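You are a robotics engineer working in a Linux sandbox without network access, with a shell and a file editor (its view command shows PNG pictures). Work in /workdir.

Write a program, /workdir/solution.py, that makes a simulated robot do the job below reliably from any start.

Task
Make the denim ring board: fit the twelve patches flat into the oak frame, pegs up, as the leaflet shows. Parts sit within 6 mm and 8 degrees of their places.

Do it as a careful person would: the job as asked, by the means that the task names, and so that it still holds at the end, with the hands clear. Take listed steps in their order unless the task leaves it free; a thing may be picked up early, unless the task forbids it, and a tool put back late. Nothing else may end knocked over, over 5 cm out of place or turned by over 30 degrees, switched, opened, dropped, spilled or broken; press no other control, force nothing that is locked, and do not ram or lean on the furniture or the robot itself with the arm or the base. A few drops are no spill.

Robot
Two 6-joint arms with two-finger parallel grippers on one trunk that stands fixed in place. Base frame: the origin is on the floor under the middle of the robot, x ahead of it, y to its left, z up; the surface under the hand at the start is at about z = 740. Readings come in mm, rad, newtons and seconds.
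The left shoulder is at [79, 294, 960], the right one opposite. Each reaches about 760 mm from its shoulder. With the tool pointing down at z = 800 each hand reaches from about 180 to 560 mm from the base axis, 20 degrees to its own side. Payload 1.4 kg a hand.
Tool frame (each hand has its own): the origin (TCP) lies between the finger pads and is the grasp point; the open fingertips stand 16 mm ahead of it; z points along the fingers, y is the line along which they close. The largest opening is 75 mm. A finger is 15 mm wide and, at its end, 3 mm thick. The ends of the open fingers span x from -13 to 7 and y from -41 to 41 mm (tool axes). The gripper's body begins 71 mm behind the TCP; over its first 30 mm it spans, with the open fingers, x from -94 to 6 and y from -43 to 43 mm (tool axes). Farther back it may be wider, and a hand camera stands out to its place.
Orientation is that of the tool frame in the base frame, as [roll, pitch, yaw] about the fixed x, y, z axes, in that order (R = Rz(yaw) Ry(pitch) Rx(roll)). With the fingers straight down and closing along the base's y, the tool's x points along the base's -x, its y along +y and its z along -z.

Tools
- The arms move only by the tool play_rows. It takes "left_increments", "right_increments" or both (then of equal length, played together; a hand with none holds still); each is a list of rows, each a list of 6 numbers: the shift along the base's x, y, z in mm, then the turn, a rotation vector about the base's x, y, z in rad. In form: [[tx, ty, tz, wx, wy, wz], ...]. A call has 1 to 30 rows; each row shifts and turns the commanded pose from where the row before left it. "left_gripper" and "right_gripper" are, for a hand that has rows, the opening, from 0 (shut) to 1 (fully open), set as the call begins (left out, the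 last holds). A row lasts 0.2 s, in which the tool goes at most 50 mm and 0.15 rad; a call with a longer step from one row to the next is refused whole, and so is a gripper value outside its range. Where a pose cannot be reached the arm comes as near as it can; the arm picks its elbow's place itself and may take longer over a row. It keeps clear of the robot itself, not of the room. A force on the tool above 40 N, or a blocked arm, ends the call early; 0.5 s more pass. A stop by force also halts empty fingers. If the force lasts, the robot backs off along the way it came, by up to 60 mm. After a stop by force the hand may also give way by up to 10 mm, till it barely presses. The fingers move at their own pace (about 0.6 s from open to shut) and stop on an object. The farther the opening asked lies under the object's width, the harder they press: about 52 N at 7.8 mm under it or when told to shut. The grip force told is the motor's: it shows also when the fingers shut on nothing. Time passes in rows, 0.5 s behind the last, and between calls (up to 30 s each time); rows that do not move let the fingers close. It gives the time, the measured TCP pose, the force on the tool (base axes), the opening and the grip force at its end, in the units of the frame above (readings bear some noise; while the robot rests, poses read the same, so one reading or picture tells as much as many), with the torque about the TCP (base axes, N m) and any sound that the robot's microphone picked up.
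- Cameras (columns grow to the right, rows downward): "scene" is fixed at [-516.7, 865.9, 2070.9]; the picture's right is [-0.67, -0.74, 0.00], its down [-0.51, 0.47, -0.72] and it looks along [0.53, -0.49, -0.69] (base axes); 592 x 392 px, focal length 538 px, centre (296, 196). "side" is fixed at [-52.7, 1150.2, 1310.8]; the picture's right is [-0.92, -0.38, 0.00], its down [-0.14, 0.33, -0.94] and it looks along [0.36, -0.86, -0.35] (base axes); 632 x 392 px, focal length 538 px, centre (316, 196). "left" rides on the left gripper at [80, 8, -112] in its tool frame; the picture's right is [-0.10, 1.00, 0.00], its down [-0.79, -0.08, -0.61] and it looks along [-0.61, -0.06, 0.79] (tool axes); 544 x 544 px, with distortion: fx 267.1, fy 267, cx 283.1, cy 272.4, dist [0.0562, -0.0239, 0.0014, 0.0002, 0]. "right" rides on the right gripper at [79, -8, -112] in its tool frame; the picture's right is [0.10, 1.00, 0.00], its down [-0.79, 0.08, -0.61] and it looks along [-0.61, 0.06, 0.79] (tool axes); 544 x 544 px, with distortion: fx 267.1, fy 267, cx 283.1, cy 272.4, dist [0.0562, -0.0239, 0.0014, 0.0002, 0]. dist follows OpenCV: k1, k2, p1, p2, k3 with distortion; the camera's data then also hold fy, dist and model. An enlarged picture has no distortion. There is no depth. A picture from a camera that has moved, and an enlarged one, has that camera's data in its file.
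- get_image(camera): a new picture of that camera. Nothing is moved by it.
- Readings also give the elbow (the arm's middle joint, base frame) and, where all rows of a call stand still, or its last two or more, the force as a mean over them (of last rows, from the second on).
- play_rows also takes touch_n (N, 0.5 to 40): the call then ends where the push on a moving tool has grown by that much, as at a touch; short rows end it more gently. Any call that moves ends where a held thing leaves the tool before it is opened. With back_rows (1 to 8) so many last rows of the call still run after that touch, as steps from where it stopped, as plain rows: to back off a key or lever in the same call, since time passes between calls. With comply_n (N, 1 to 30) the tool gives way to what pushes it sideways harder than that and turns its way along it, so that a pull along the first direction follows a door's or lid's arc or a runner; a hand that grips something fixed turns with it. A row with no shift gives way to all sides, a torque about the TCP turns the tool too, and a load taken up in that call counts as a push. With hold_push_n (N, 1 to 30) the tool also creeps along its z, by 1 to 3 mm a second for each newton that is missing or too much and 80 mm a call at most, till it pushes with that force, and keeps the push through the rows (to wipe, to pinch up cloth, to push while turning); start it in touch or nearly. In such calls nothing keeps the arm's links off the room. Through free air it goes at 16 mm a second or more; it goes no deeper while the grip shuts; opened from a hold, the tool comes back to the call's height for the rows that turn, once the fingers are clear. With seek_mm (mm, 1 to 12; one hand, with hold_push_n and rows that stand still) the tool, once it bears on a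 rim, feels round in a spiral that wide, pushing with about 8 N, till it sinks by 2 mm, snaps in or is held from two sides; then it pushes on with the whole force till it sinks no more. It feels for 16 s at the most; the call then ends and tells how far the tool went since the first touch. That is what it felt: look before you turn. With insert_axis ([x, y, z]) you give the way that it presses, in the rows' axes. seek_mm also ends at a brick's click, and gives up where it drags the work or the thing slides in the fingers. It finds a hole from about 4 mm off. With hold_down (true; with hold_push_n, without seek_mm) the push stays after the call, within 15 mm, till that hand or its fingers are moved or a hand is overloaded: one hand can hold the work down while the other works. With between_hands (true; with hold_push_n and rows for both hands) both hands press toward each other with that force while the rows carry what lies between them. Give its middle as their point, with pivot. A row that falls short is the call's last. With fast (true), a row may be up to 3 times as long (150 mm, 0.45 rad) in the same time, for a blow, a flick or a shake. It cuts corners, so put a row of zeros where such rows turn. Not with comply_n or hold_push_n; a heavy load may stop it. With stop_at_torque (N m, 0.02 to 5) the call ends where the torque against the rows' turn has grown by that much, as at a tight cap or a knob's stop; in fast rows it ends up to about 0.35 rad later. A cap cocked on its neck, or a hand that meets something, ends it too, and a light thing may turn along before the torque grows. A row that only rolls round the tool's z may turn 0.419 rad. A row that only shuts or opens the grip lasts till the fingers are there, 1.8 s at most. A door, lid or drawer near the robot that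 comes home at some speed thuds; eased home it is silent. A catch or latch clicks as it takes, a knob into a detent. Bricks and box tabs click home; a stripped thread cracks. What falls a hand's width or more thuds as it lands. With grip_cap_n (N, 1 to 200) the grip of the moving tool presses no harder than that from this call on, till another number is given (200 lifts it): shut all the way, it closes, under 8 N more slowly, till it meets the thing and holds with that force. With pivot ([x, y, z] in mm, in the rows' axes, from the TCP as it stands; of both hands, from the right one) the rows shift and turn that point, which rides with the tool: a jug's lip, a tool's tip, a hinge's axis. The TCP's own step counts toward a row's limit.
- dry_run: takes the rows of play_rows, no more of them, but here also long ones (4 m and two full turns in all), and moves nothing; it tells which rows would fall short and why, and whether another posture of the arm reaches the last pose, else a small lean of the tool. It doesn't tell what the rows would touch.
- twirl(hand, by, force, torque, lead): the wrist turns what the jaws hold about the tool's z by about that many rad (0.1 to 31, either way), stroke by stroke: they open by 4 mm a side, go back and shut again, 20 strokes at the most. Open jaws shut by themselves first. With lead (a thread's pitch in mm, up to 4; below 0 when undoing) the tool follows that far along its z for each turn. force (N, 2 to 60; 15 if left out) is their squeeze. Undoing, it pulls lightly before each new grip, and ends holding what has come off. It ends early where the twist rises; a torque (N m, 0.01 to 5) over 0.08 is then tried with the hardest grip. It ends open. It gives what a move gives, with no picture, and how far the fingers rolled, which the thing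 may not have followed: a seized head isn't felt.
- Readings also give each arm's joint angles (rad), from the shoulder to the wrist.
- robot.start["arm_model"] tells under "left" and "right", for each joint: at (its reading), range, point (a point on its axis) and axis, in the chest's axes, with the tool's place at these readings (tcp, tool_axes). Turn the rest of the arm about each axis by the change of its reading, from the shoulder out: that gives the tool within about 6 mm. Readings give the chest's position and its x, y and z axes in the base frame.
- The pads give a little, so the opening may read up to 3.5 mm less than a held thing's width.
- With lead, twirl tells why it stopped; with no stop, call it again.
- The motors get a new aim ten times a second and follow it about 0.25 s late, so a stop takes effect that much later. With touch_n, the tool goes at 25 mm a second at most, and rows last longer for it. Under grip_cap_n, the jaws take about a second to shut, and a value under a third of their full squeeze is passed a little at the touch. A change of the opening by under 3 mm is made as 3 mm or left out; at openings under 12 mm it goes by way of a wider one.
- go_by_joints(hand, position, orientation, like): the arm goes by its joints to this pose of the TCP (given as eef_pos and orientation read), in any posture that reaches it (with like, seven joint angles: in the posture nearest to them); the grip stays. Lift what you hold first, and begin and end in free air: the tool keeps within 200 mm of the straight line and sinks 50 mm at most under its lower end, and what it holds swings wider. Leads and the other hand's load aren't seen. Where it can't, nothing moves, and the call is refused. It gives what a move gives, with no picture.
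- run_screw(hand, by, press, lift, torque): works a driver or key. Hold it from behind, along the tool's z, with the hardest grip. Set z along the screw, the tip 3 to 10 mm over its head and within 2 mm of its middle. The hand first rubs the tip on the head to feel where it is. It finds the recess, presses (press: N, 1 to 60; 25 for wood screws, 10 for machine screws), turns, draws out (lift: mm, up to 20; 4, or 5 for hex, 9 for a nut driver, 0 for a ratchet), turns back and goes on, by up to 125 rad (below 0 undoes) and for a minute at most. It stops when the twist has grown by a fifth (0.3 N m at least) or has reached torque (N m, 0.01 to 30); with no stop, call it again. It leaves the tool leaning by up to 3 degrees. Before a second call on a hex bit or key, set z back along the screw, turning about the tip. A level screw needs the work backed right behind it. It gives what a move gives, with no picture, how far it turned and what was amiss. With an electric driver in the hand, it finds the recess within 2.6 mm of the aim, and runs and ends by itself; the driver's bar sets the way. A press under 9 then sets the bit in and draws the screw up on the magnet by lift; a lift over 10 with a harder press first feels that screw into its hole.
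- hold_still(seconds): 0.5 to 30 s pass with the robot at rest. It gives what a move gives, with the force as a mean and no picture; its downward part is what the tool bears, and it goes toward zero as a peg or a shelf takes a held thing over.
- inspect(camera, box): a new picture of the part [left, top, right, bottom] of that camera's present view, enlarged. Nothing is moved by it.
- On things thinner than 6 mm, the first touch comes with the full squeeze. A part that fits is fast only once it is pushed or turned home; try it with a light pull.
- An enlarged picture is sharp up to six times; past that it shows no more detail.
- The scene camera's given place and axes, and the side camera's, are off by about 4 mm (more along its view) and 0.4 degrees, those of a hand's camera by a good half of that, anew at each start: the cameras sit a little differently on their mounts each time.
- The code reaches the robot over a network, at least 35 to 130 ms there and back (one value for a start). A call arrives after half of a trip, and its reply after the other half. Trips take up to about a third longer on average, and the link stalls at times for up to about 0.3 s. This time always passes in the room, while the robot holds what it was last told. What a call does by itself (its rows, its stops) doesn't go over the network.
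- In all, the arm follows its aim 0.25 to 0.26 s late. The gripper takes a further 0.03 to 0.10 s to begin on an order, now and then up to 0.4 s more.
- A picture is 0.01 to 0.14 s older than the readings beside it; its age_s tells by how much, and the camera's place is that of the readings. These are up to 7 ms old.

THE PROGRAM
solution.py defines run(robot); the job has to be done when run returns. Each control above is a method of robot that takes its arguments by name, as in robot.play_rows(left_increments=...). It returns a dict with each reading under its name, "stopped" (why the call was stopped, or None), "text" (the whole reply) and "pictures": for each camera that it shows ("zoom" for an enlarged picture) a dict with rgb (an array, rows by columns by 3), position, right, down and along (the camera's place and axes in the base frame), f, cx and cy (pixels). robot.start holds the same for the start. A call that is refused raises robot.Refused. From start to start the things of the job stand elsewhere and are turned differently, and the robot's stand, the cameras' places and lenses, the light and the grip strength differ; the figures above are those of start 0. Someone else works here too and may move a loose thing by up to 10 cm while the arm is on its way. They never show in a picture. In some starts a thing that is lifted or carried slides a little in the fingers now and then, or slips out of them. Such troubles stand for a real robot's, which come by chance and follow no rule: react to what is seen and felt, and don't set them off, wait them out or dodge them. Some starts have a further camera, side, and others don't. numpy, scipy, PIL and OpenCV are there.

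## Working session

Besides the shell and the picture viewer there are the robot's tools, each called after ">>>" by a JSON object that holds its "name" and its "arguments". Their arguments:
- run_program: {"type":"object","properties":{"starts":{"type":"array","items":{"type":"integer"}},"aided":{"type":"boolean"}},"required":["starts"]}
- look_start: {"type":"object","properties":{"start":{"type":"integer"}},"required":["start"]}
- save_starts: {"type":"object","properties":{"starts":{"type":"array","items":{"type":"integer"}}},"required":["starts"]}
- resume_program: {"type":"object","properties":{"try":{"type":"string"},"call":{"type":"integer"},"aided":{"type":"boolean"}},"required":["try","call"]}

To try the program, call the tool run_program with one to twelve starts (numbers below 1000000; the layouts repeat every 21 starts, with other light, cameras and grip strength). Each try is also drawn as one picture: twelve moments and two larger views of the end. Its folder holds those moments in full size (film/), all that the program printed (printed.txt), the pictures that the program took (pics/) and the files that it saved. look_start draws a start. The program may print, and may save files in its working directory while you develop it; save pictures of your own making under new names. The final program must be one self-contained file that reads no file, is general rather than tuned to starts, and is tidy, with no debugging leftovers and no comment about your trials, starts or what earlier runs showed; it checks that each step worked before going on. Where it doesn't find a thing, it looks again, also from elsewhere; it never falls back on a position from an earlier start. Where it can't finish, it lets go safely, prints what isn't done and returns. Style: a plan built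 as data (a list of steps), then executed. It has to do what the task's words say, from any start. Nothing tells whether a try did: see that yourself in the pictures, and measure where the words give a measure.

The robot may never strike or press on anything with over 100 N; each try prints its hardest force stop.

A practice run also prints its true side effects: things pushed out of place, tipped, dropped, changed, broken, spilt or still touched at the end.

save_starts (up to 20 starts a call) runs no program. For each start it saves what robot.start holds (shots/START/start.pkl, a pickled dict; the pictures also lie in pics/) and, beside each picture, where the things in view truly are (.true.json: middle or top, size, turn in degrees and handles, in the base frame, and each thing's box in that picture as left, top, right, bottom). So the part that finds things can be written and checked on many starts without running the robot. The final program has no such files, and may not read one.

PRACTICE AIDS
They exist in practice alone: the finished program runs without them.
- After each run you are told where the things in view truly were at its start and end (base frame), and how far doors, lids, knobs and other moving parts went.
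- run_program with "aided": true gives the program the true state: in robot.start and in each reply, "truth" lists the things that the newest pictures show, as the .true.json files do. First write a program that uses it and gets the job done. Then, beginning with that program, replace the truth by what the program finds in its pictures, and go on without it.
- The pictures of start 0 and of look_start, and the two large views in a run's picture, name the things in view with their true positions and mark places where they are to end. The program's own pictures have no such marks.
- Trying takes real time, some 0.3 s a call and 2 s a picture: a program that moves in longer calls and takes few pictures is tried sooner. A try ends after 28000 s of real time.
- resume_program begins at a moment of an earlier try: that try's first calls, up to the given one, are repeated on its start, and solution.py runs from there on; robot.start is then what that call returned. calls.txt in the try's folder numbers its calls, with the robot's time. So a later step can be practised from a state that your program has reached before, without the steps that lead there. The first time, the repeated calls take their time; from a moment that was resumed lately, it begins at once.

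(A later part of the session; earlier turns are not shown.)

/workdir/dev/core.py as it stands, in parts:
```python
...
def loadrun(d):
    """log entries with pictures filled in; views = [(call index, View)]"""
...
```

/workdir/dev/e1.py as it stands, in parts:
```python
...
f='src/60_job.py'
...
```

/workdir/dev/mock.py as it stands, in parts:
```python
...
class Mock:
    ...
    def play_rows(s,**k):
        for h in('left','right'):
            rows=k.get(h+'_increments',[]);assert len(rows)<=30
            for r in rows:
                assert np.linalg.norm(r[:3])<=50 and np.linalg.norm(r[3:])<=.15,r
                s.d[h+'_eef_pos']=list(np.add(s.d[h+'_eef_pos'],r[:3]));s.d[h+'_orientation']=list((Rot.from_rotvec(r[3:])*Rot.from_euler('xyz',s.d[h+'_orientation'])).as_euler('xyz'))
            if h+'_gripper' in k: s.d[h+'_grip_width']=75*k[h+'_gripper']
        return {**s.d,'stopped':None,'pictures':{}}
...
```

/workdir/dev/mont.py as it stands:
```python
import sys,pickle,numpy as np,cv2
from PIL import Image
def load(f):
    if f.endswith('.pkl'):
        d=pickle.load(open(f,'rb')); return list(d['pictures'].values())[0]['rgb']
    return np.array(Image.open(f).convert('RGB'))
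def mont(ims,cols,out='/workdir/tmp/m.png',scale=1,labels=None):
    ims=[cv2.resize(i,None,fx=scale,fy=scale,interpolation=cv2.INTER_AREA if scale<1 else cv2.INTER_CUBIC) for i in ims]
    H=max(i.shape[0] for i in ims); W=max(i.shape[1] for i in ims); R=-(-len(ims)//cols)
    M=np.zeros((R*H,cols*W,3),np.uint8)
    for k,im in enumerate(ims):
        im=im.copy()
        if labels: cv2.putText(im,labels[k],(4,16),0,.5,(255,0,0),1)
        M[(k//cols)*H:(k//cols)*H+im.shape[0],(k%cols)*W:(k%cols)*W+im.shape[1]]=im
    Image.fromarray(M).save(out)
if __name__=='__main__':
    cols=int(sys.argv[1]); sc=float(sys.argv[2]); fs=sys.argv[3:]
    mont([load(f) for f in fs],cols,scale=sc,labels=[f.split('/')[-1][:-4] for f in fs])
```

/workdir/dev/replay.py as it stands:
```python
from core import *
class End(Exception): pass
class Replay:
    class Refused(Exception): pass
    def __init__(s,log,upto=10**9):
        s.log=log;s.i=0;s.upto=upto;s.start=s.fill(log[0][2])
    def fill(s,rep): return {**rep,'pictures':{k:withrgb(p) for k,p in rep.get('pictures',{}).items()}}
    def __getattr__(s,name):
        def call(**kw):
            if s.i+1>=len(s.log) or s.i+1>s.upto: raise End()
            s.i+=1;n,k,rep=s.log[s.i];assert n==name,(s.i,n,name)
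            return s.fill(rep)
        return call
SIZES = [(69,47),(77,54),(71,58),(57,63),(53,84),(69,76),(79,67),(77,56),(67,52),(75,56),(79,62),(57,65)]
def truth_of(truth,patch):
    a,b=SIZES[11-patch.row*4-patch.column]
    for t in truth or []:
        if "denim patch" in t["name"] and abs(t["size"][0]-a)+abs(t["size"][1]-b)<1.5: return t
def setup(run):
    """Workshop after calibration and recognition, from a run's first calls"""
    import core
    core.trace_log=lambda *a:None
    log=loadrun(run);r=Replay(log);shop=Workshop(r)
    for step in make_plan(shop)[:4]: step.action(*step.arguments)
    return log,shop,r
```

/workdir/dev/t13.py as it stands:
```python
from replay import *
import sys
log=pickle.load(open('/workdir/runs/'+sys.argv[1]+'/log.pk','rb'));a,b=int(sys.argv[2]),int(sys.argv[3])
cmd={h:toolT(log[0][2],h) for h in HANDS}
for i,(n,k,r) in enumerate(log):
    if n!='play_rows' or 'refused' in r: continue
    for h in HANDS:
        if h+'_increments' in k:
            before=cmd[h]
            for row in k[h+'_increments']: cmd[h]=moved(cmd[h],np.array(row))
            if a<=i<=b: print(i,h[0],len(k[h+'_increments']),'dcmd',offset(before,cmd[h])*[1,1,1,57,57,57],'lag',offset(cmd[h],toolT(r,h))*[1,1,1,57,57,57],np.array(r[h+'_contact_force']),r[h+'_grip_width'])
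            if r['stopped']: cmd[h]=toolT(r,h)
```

```bash
cd /workdir/dev && for s in 7 2 13 15; do echo == $s; grep -v "frame share\|shift" ../runs/019_start$s/trace.txt | head -32 | cut -c1-170; done; cat > t35.py <<'E'
from replay import *
import sys
log=loadrun(sys.argv[1]);last=None
for i,(n,k,r) in enumerate(log):
    for t in r.get('truth') or []:
        if 'patch' in t['name'] and t['centre'][0]>745 and (len(sys.argv)<3 or sys.argv[2] in t['name']):
            s=(t['centre'],t['yaw'],t['tilt'])
            if s!=last: print(i,s)
            last=s
E
for s in "7 grey" "2 pale" "13 pale" "15 grey"; do set -- $s; echo $s; python3 t35.py 019_start$1 $2; done; python3 t13.py 019_start15 70 84;  python3 t13.py 019_start2 86 100
```

```text
== 7
70 carry pale #10 cost 4.6 left hd -15 tilt 43 from [688.9 150.4 739.9 -65.0] to [400.0 100.0]
78 at peg [-0.7 -0.1 0.4]
85 carry grey #7 NUDGE cost 15.9 left z [87.0 -27.7 -40.7] way [-7.7 59.5 -0.0] from [800.7 187.4 739.9 100.0]
91 at peg [0.8 0.4 -0.3]
96 carry grey #7 NUDGE cost 14.4 left z [90.6 -11.9 -40.7] way [-18.0 57.2 -0.0] from [794.0 242.5 739.9 99.9]
99 fit share 0.26 n 22
100 carry grey #7 NUDGE cost 16.5 left z [90.1 -26.8 -34.2] way [-8.8 59.3 -0.0] from [806.5 201.4 739.9 100.0]
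108 at peg [-0.5 0.7 -3.1]
113 carry grey #7 NUDGE cost 14.6 left z [90.8 -10.0 -40.7] way [-19.3 56.8 -0.0] from [797.1 258.0 739.9 98.9]
116 fit share 0.17 n 14
117 carry grey #7 NUDGE cost 17.1 left z [89.3 -29.1 -34.2] way [-7.3 59.6 -0.0] from [812.0 220.4 739.9 95.0]
125 at peg [-0.2 -0.1 -0.4]
130 carry grey #7 NUDGE cost 15.0 left z [91.1 6.4 -40.7] way [-21.5 -56.0 -0.0] from [802.1 274.9 739.9 97.8]
133 trouble grey patch 4 of row 2 the arm was stopped on its way
136 carry grey #7 NUDGE cost 15.0 left z [91.1 6.4 -40.7] way [-21.5 -56.0 -0.0] from [802.1 274.9 739.9 97.8]
139 fit share 0.18 n 16
== 2
73 carry pale #3 NUDGE cost 14.0 right z [91.0 7.7 -40.7] way [-29.8 52.0 -0.0] from [795.4 -237.9 740.0 95.0]
80 at peg [0.6 -0.1 1.1]
85 carry cream #1 cost 2.6 right hd 20 tilt 30 from [632.0 -180.5 740.0 -110.0] to [320.0 -20.0]
90 at peg [0.3 0.1 0.7]
97 carry pale #3 NUDGE cost 15.8 right z [85.5 32.1 -40.7] way [-4.6 -59.8 -0.0] from [772.1 -192.4 740.0 95.9]
100 fit share 0.12 n 8
101 carry pale #3 NUDGE cost 14.4 right z [90.3 13.9 -40.7] way [-16.8 -57.6 -0.0] from [800.0 -225.8 740.0 95.0]
106 at peg [0.3 -0.1 -0.4]
111 carry pale #3 NUDGE cost 13.6 right z [87.5 11.9 -46.9] way [-32.5 50.5 -0.0] from [783.4 -278.1 740.0 95.4]
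114 trouble pale patch 4 of row 1 the arm was stopped on its way
117 carry pale #3 NUDGE cost 13.6 right z [87.5 11.9 -46.9] way [-32.5 50.5 -0.0] from [783.4 -278.1 740.0 95.4]
120 fit share 0.14 n 10
121 carry pale #3 NUDGE cost 14.5 right z [91.3 2.5 -40.7] way [-26.9 53.7 -0.0] from [803.0 -240.5 740.0 95.0]
126 at peg [-0.3 -0.8 1.0]
== 13
70 carry pale #3 NUDGE cost 13.1 right z [90.8 -10.2 -40.7] way [-19.1 56.9 -0.0] from [756.3 -492.1 740.1 160.0]
79 at peg [-1.7 -1.0 -3.0]
84 carry pale #3 cost 11.3 right hd -15 tilt 52 from [743.9 -446.1 740.1 162.2] to [440.0 140.0]
87 fit share 0.07 n 4
88 carry pale #3 NUDGE cost 14.8 right z [85.2 -32.9 -40.7] way [-4.1 59.9 -0.0] from [784.7 -495.7 740.1 160.0]
91 carry pale #3 NUDGE cost 13.3 right z [90.3 -13.8 -40.7] way [-16.8 57.6 -0.0] from [767.1 -485.4 744.3 161.1]
99 at peg [0.0 0.0 0.3]
104 carry pale #3 NUDGE cost 12.6 right z [88.1 6.0 -46.9] way [-29.0 52.5 -0.0] from [750.5 -435.6 740.1 161.1]
107 fit share 0.13 n 8
108 carry pale #3 NUDGE cost 13.7 right z [89.6 -17.8 -40.7] way [-14.3 58.3 -0.0] from [772.9 -480.9 740.1 160.0]
114 at peg [0.9 0.2 0.8]
119 carry pale #3 NUDGE cost 12.9 right z [80.2 -27.6 -53.0] way [-41.7 -43.2 -0.0] from [757.4 -422.5 740.1 160.6]
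122 trouble pale patch 4 of row 1 the arm was stopped on its way
125 carry pale #3 NUDGE cost 12.9 right z [80.2 -27.6 -53.0] way [-41.7 -43.2 -0.0] from [757.4 -422.5 740.1 160.6]
127 trouble pale patch 4 of row 1 the arm was stopped on its way
130 carry pale #3 NUDGE cost 12.9 right z [80.2 -27.6 -53.0] way [-41.7 -43.2 -0.0] from [757.4 -422.5 740.1 160.6]
132 trouble pale patch 4 of row 1 the arm was stopped on its way
135 carry pale #3 NUDGE cost 12.9 right z [80.2 -27.6 -53.0] way [-41.7 -43.2 -0.0] from [757.4 -422.5 740.1 160.6]
137 trouble pale patch 4 of row 1 the arm was stopped on its way
== 15
70 carry grey #7 NUDGE cost 13.4 left z [90.7 -10.8 -40.7] way [-31.6 -51.0 -0.0] from [791.5 289.9 740.0 35.0]
76 at peg [0.5 0.3 -0.1]
81 carry grey #7 NUDGE cost 13.2 left z [88.3 -2.5 -46.9] way [-23.8 55.1 -0.0] from [765.5 243.1 740.0 33.6]
84 trouble grey patch 4 of row 2 the arm was stopped on its way
87 carry grey #7 NUDGE cost 13.2 left z [88.3 -2.5 -46.9] way [-23.8 55.1 -0.0] from [765.5 243.1 740.0 33.6]
90 fit share 0.30 n 28
91 carry grey #7 NUDGE cost 13.5 left z [90.5 -12.4 -40.7] way [-32.5 -50.4 -0.0] from [793.8 277.0 740.0 35.0]
94 trouble grey patch 4 of row 2 the arm was stopped on its way
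97 carry grey #7 NUDGE cost 13.5 left z [90.5 -12.4 -40.7] way [-32.5 -50.4 -0.0] from [793.8 277.0 740.0 35.0]
106 at peg [-0.7 -0.7 -3.2]
111 carry grey #7 NUDGE cost 13.0 left z [87.2 14.0 -46.9] way [-33.7 49.7 -0.0] from [764.3 227.8 740.0 34.3]
114 trouble grey patch 4 of row 2 the arm was stopped on its way
117 carry grey #7 NUDGE cost 13.0 left z [87.2 14.0 -46.9] way [-33.7 49.7 -0.0] from [764.3 227.8 740.0 34.3]
120 fit share 0.31 n 27
121 carry grey #7 NUDGE cost 13.4 left z [90.1 -15.1 -40.7] way [-34.0 -49.4 -0.0] from [789.8 255.2 740.0 35.0]
124 trouble grey patch 4 of row 2 the arm was stopped on its way
127 carry grey #7 NUDGE cost 13.4 left z [90.1 -15.1 -40.7] way [-34.0 -49.4 -0.0] from [789.8 255.2 740.0 35.0]
132 at peg [-0.0 0.8 1.0]
137 carry grey #7 NUDGE cost 14.5 left z [81.3 -24.2 -53.0] way [-8.8 59.4 -0.0] from [759.6 206.9 740.0 35.7]
140 trouble grey patch 4 of row 2 the arm was stopped on its way
7 grey
0 ([794.0, 193.0, 758.0], 100.0, 0)
94 ([798.0, 208.0, 759.0], 99.0, 0)
111 ([803.0, 227.0, 759.0], 98.0, 0)
128 ([809.0, 249.0, 759.0], 97.0, 0)
2 pale
0 ([798.0, -245.0, 758.0], 96.0, 0)
83 ([798.0, -228.0, 759.0], 95.0, 0)
109 ([802.0, -246.0, 759.0], 96.0, 0)
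129 ([803.0, -231.0, 759.0], 96.0, 0)
13 pale
0 ([762.0, -497.0, 758.0], 162.0, 0)
82 ([766.0, -482.0, 759.0], 161.0, 0)
102 ([770.0, -473.0, 759.0], 160.0, 0)
117 ([775.0, -450.0, 759.0], 158.0, 0)
15 grey
0 ([794.0, 289.0, 758.0], 34.0, 0)
79 ([794.0, 273.0, 759.0], 35.0, 0)
109 ([790.0, 252.0, 759.0], 36.0, 0)
135 ([788.0, 231.0, 759.0], 36.0, 0)
71 l 27 dcmd [298.54 298.08 -39.31 -76.53 -17.11  93.61] lag [-0.71  3.1   5.48  0.24 -0.7   0.09] [ 4.2 -0.4 -1.6] 0.0
72 l 2 dcmd [0. 0. 0. 0. 0. 0.] lag [-0.61  1.8   4.88  0.36 -0.6  -0.03] [-5.1 -0.7  0.3] 0.0
74 l 7 dcmd [  2.12  -0.99 -56.09  -0.07  -0.32  -0.  ] lag [-1.83  1.4   1.47  0.32  0.25 -0.15] [-3.  -0.4  2. ] 0.0
75 l 3 dcmd [ 1.5  -1.1  -4.41 -0.24 -0.19  0.12] lag [-0.02  1.3   2.79  0.2  -0.33 -0.14] [-15.2  -1.2   5.1] 0.0
76 l 2 dcmd [-1.23 -0.17 -1.86  0.03  0.41  0.01] lag [ 0.2   1.57  2.15  0.08 -0.45 -0.16] [ 3.   0.4 -0.3] 0.0
77 l 2 dcmd [0. 0. 0. 0. 0. 0.] lag [ 0.2   1.57  2.05  0.08 -0.45 -0.16] [ 1.8 -0.1  0.8] 0.0
79 l 30 dcmd [-28.75 -46.36  27.27   0.     0.     0.  ] lag [-1.45  0.83 -5.13  0.13  0.12  0.11] [ 0.7  0.2 -0.7] 0.0
80 l 1 dcmd [0.29 0.46 2.73 0.   0.   0.  ] lag [-1.04  0.56 -4.65  0.13  0.12 -0.  ] [ 2.1 -0.3 -1.9] 0.0
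81 l 4 dcmd [-0.88  0.65 47.27  0.13  0.12 -0.  ] lag [-0.86  1.31 -4.52 -0.11  0.01  0.11] [-1.8 -1.  -1.1] 0.0
82 l 30 dcmd [-176.5   -29.55  -13.6   117.02   33.05  -90.54] lag [  0.24  19.56   4.87 -58.43  15.15  67.76] [ 2.   0.  -0.3] 0.0
83 l 12 dcmd [171.7   -9.56  -2.07   9.59 -27.46 -37.  ] lag [-109.56   20.62    8.94  -64.98   46.52   41.63] [-6.1 -0.5  1. ] 0.0
84 l 15 dcmd [109.56 -20.62  -8.94  64.98 -46.52 -41.63] lag [-222.52   40.04   12.18  127.29  -91.71  -83.85] [-0.5  0.5 -0.9] 0.0
86 r 27 dcmd [-135.89   26.51  -13.18  -75.11   15.97   73.01] lag [ 2.87 -0.23  1.45  0.28 -0.31 -0.06] [-13.1  -1.6  -0.2] 38.0
87 r 2 dcmd [0. 0. 0. 0. 0. 0.] lag [ 3.07  0.07  2.65  0.28 -0.31 -0.06] [-4.9 -0.7 -0.7] 38.0
89 r 7 dcmd [  2.25  -1.65 -57.93  -0.12   0.02  -0.  ] lag [ 4.02  0.52  3.48  0.42 -0.39 -0.12] [-2.3  0.   1.5] 38.0
90 r 4 dcmd [-3.21 -0.42 -5.98 -0.34  0.31  0.09] lag [ 3.53  0.54  2.65  0.36 -0.37 -0.19] [7.  1.2 0. ] 38.0
91 r 1 dcmd [0. 0. 0. 0. 0. 0.] lag [ 3.53 -0.36  2.45  0.38 -0.3  -0.27] [-1.3 -0.1  0.6] 12.4
92 r 5 dcmd [ 3.63 -0.68 64.39  0.38 -0.3  -0.27] lag [-0.8  -0.48 -9.24 -0.16  0.92  0.06] [-12.8  -2.4  -0.5] 12.4
93 r 15 dcmd [-313.25  164.76    2.17    1.01   -0.18   18.67] lag [ 1.35 -3.54 -4.4  -0.28  0.66 -0.25] [2.  0.8 0.9] 12.4
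94 r 6 dcmd [ -0.48   0.6  -57.12   0.     0.     0.  ] lag [ 2.54 -1.14  1.62  0.2   0.16 -0.22] [1.  0.1 1.9] 12.4
95 r 3 dcmd [-2.    0.86 -4.54 -0.17 -0.13  0.18] lag [ 2.14 -2.29 -0.34  0.04  0.38 -0.34] [-2.  -3.9  1.5] 12.4
96 r 1 dcmd [0. 0. 0. 0. 0. 0.] lag [ 2.64 -0.79 -0.04  0.34 -0.04 -0.31] [0.3 1.2 1.1] 38.4
97 r 6 dcmd [ 3.17 -1.45 62.09  0.33 -0.04 -0.31] lag [-0.73 -1.65 -4.73 -0.29  0.27 -0.03] [ 0.2 -0.2 -2.2] 38.4
98 r 22 dcmd [ 438.25 -155.37    1.42  -45.98  -54.82   43.91] lag [-0.38 -0.08 -0.55  0.39  0.03 -0.35] [-11.3  -1.9   2.9] 0.0
99 r 2 dcmd [0. 0. 0. 0. 0. 0.] lag [-0.18  0.12  0.05  0.41 -0.03 -0.41] [-3.8 -1.5  2.2] 0.0
```

```bash
cd /workdir/dev && cat > ../solution.py <<'E'
import numpy as np
def run(robot):
    p0 = np.array(robot.start["left_eef_pos"])
    state = {"p": p0}
    def go(d, n, **k):
        r = robot.play_rows(left_increments=[[d[0]/n, d[1]/n, d[2]/n, 0, 0, 0]]*n + [[0]*6]*2, **k)
        state["p"] = np.array(r["left_eef_pos"])
        print(np.round(d, 1), np.round(state["p"] - p0, 1), r["left_contact_force"], r["stopped"])
    def to(t, n, tries=3, **k):
        for i in range(tries):
            miss = p0 + t - state["p"]
            if abs(miss).max() < 1.2: break
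            go(miss * (1 if i == 0 else 0.8), n if i == 0 else 2, **k)
    def see():
        r = robot.inspect(camera="left", box=[190, 170, 390, 370])
        for t in r.get("truth", []):
            if t["centre"][0] > 720 and "patch" in t["name"]: print("   ", t["centre"], t["yaw"], t["tilt"])
    go((-3, 0, 40), 5)
    to(np.array([-6.3, 20.4, 25]), 5, 2, left_gripper=26/75)
    to(np.array([-6.3, 20.4, 3]), 6); see()
    go((-4, 1, -16), 6); see()
    go((-15, 4, 0), 6); see()
    go((-15, 4, 0), 6); see()
    go((-15, 4, 0), 6); see()
    go((0, 0, 45), 8); see()
E
```

```text
(no output)
```

>>> {"name": "resume_program", "arguments": {"try": "019_start7", "call": 91, "aided": true}}

```text
start 7: the program ran to its end; ended at 135 s after 17 calls; force stops 0; side effects: none; picture: runs/020_start7/film.png
truly, at the start (base frame, mm): dark denim patch middle [400.0, -314.0, 758.0], turned -11.0 degrees; pale denim patch middle [680.0, 154.0, 758.0], turned -66.0 degrees; grey denim patch middle [674.0, -283.0, 758.0], turned 86.0 degrees; cream denim patch middle [567.0, 143.0, 758.0], turned -85.0 degrees; grey denim patch middle [794.0, 193.0, 758.0], turned 100.0 degrees; cream denim patch middle [483.0, -434.0, 758.0], turned 53.0 degrees; dark denim patch middle [512.0, 298.0, 758.0], turned -69.0 degrees; pale denim patch middle [339.0, -147.0, 758.0], turned -139.0 degrees; pale denim patch middle [566.0, -614.0, 758.0], turned 57.0 degrees; dark denim patch middle [291.0, 0.0, 758.0], turned 50.0 degrees; cream denim patch middle [611.0, -413.0, 758.0], turned -77.0 degrees; grey denim patch middle [360.0, 311.0, 758.0], turned 39.0 degrees; oak frame middle [510.0, -120.0, 749.0], turned -90.0 degrees
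truly, at the end (base frame, mm): dark denim patch middle [400.0, -314.0, 758.0], turned -11.0 degrees; pale denim patch middle [393.0, 101.0, 759.0], turned -75.0 degrees; grey denim patch middle [674.0, -283.0, 758.0], turned 86.0 degrees; cream denim patch middle [567.0, 143.0, 758.0], turned -85.0 degrees; grey denim patch middle [790.0, 194.0, 759.0], turned 100.0 degrees; cream denim patch middle [483.0, -434.0, 758.0], turned 53.0 degrees; dark denim patch middle [512.0, 298.0, 758.0], turned -69.0 degrees; pale denim patch middle [339.0, -147.0, 758.0], turned -139.0 degrees; pale denim patch middle [566.0, -614.0, 758.0], turned 57.0 degrees; dark denim patch middle [291.0, 0.0, 758.0], turned 50.0 degrees; cream denim patch middle [611.0, -413.0, 758.0], turned -77.0 degrees; grey denim patch middle [360.0, 311.0, 758.0], turned 39.0 degrees; red square mop pad middle [555.0, 492.0, 753.0], turned -76.0 degrees; leaflet middle [824.0, -120.0, 873.0], turned -90.0 degrees; red square mop pad middle [480.0, 495.0, 753.0], turned -100.0 degrees; oak frame middle [510.0, -120.0, 749.0], turned -90.0 degrees
[-3  0 40] [-4.2  3.  30.5] [4.8, -2.0, -2.5] None
[-2.1 17.4 -5.5] [-7.4 17.5 25. ] [2.1, -1.8, -0.7] None
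[0.9 2.3 0. ] [-6.6 20.2 24.5] [0.6, -0.5, -0.3] None
[  0.3   0.2 -21.5] [-5.5 20.5  9.8] [-2.6, 0.2, 1.4] None
[-0.6 -0.1 -5.4] [-5.6 20.2  5.5] [-3.8, 0.8, 2.4] None
[-0.6  0.2 -2. ] [-5.4 20.1  5.7] [-2.6, 0.4, 0.6] None
    [794.0, 193.0, 758.0] 100.0 0
[ -4   1 -16] [-5.5 20.7  0.2] [-1.0, 0.3, 1.4] None
    [794.0, 193.0, 759.0] 100.0 0
[-15   4   0] [-19.6  24.4  -1.1] [4.0, -0.9, -0.7] None
    [792.0, 194.0, 759.0] 100.0 0
[-15   4   0] [-34.   27.7  -1.5] [2.9, -1.4, 0.1] None
    [790.0, 194.0, 759.0] 100.0 0
[-15   4   0] [-51.8  33.   -9.8] [3.7, -1.6, -1.8] None
    [790.0, 194.0, 759.0] 100.0 0
[ 0  0 45] [-55.2  34.8  27.2] [2.6, -1.1, -1.2] None
    [790.0, 194.0, 759.0] 100.0 0
```

```bash
cd /workdir/dev && python3 - <<'E'
from mont import mont
import glob,numpy as np
from PIL import Image
fs=sorted(glob.glob('/workdir/runs/020_start7/pics/*zoom*.png'))
mont([np.array(Image.open(f).convert('RGB').resize((500,500))) for f in fs[-6:]],3,labels=[f.split('/')[-1] for f in fs[-6:]])
E
```

```text
(no output)
```

View /workdir/tmp/m.png

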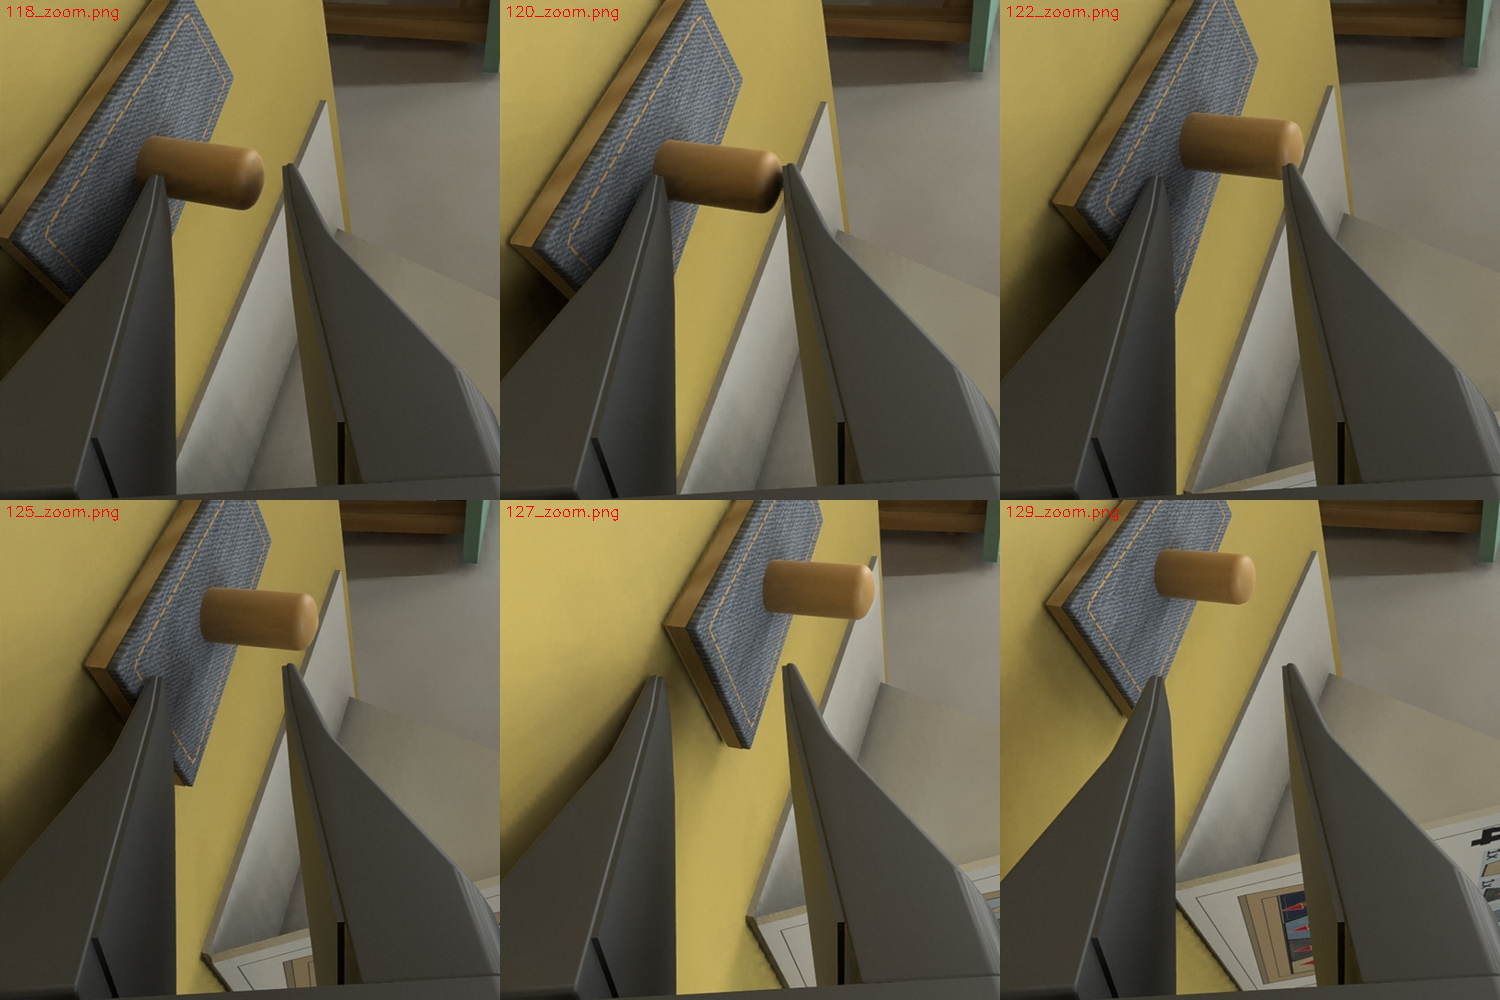

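```bash
cd /workdir/dev; ls; wc -l src/* /workdir/tmp/src_bank/*; cat build.sh; cat hook.py
```

```text
base0.py
build.sh
cal1.py
core.py
e1.py
e2.py
e3.py
e4.py
e5.py
edit.py
exp_cam.py
exp_dry.py
exp_far.py
exp_zoom.py
fit0.py
hook.py
kin.py
kin0.py
lay.py
leaf.py
leaf2.py
mock.py
mont.py
pic.py
replay.py
score.py
src
t1.py
t10.py
t11.py
t12.py
t13.py
t14.py
t15.py
t16.py
t17.py
t18.py
t19.py
t2.py
t20.py
t21.py
t22.py
t23.py
t24.py
t25.py
t26.py
t27.py
t28.py
t29.py
t3.py
t30.py
t31.py
t32.py
t33.py
t34.py
t35.py
t4.py
t5.py
t6.py
t7.py
t8.py
t9.py
v0.py
   167 src/10_head.py
   176 src/20_kin.py
   221 src/30_vision.py
   146 src/32_find.py
   147 src/40_arm.py
   208 src/50_plan.py
   452 src/60_job.py
   167 /workdir/tmp/src_bank/10_head.py
   176 /workdir/tmp/src_bank/20_kin.py
   221 /workdir/tmp/src_bank/30_vision.py
   146 /workdir/tmp/src_bank/32_find.py
   147 /workdir/tmp/src_bank/40_arm.py
   195 /workdir/tmp/src_bank/50_plan.py
   435 /workdir/tmp/src_bank/60_job.py
  3004 total
#!/bin/sh
# build.sh [extra files]: src + extras -> solution.py
cd /workdir/dev; cat src/*.py "$@" > ../solution.py; python3 -m py_compile ../solution.py && wc -l ../solution.py


# ======== dev hook
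import pickle, time, traceback
np.set_printoptions(precision=2, suppress=True, linewidth=200)
class Tap:
    def __init__(s, r):
        s.r, s.start, s.Refused, s.log = r, r.start, r.Refused, []
        s.keep("start", {}, r.start)
    def keep(s, name, kw, rep):
        d = dict(rep); d["pictures"] = {k: {a: b for a, b in p.items() if a != "rgb"} for k, p in (rep.get("pictures") or {}).items()}
        s.log.append((name, kw, d)); s.last = rep
        if "truth" in rep: s.truth = rep["truth"]
    def __getattr__(s, name):
        def call(**kw):
            try: rep = getattr(s.r, name)(**kw)
            except s.Refused as e:
                s.log.append((name, kw, {"refused": str(e)})); raise
            s.keep(name, kw, rep)
            if rep.get("stopped"): trace_log("STOP", rep["stopped"])
            return rep
        return call
OUT = open("trace.txt", "w")
def f1(a): return "[" + " ".join("%.1f" % x for x in np.ravel(a)) + "]"
def true_pose(patch):
    SIZES = [(69,47),(77,54),(71,58),(57,63),(53,84),(69,76),(79,67),(77,56),(67,52),(75,56),(79,62),(57,65)]
    a, b = SIZES[11 - patch.row * 4 - patch.column]
    for t in getattr(TAP, "truth", None) or []:
        if "denim patch" in t["name"] and abs(t["size"][0] - a) + abs(t["size"][1] - b) < 1.5: return t
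def trace_log(kind, *a):
    s = ""
    if kind == "held": return
    if kind == "fit":
        if a[1].share > .9: return
        s = "share %.2f n %d" % (a[1].share, a[1].count)
    elif kind == "frame":
        if a[0].share > .8: return
        s = "share %.2f n %d" % (a[0].share, a[0].count)
    elif kind == "held": s = "peg " + f1(apply(a[2], 28 * UP)) + " axis " + f1(a[2][:3, 2] / DEG)
    elif kind in ("sight", "seat"):
        s = "#%d " % (a[0].row * 4 + a[0].column) + f1(a[1][:3, 3] - [*a[0].home, FLOOR]) + f1(turn_vector(a[1][:3, :3]) / DEG)
        t = true_pose(a[0])
        if t:
            fr = [x for n, k, r in TAP.log for x in r.get("truth") or [] if x["name"] == "oak frame"][0]
            q = apply(inverse(flat_pose(*fr["centre"], fr["yaw"] * DEG)), t["centre"])[:2] - a[0].home - (a[0].outline.min(0) + a[0].outline.max(0)) / 2
            s += " TRUE" + f1([*q, t["foot_top_z"][0] - 740, t["foot_top_z"][1] - 740, t["yaw"] - fr["yaw"], t["tilt"]])
    elif kind == "at peg": s = f1(offset(a[1], a[0].pose)[:3])
    elif kind == "way": s = f1(a[0]) + f1(a[1]) + f1(a[2])
    elif kind == "carry" and isinstance(a[1], Nudge): s = "%s #%d NUDGE cost %.1f %s z %s way %s from %s" % (a[0].colour, a[0].row * 4 + a[0].column, a[1].cost, a[1].hand, f1(a[1].tool[:3, 2] * 100), f1(a[1].way), f1([*a[0].pose[:3, 3], yaw_of(a[0].pose) / DEG]))
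    elif kind == "carry": s = "%s #%d cost %.1f %s hd %.0f tilt %.0f from %s to %s" % (a[0].colour, a[0].row * 4 + a[0].column, a[1].cost, a[1].hand, heading_of(a[1].tool) / DEG, np.arccos(-a[1].tool[2, 2]) / DEG, f1([*a[0].pose[:3, 3], yaw_of(a[0].pose) / DEG]), "frame" if a[2] else f1(a[1].goal[:2, 3]))
    else: s = " ".join(getattr(x, "name", None) or str(x) for x in a)
    print(len(TAP.log) - 1, kind, s, file=OUT, flush=True)
    if kind == "trouble": print(len(TAP.log) - 1, kind, s)
_run = run
def run(robot):
    global TAP
    TAP = Tap(robot); t0 = time.process_time()
    try: _run(TAP)
    except Exception: traceback.print_exc()
    finally:
        pickle.dump(TAP.log, open("log.pk", "wb")); print("calls", len(TAP.log) - 1, "cpu", round(time.process_time() - t0))
```

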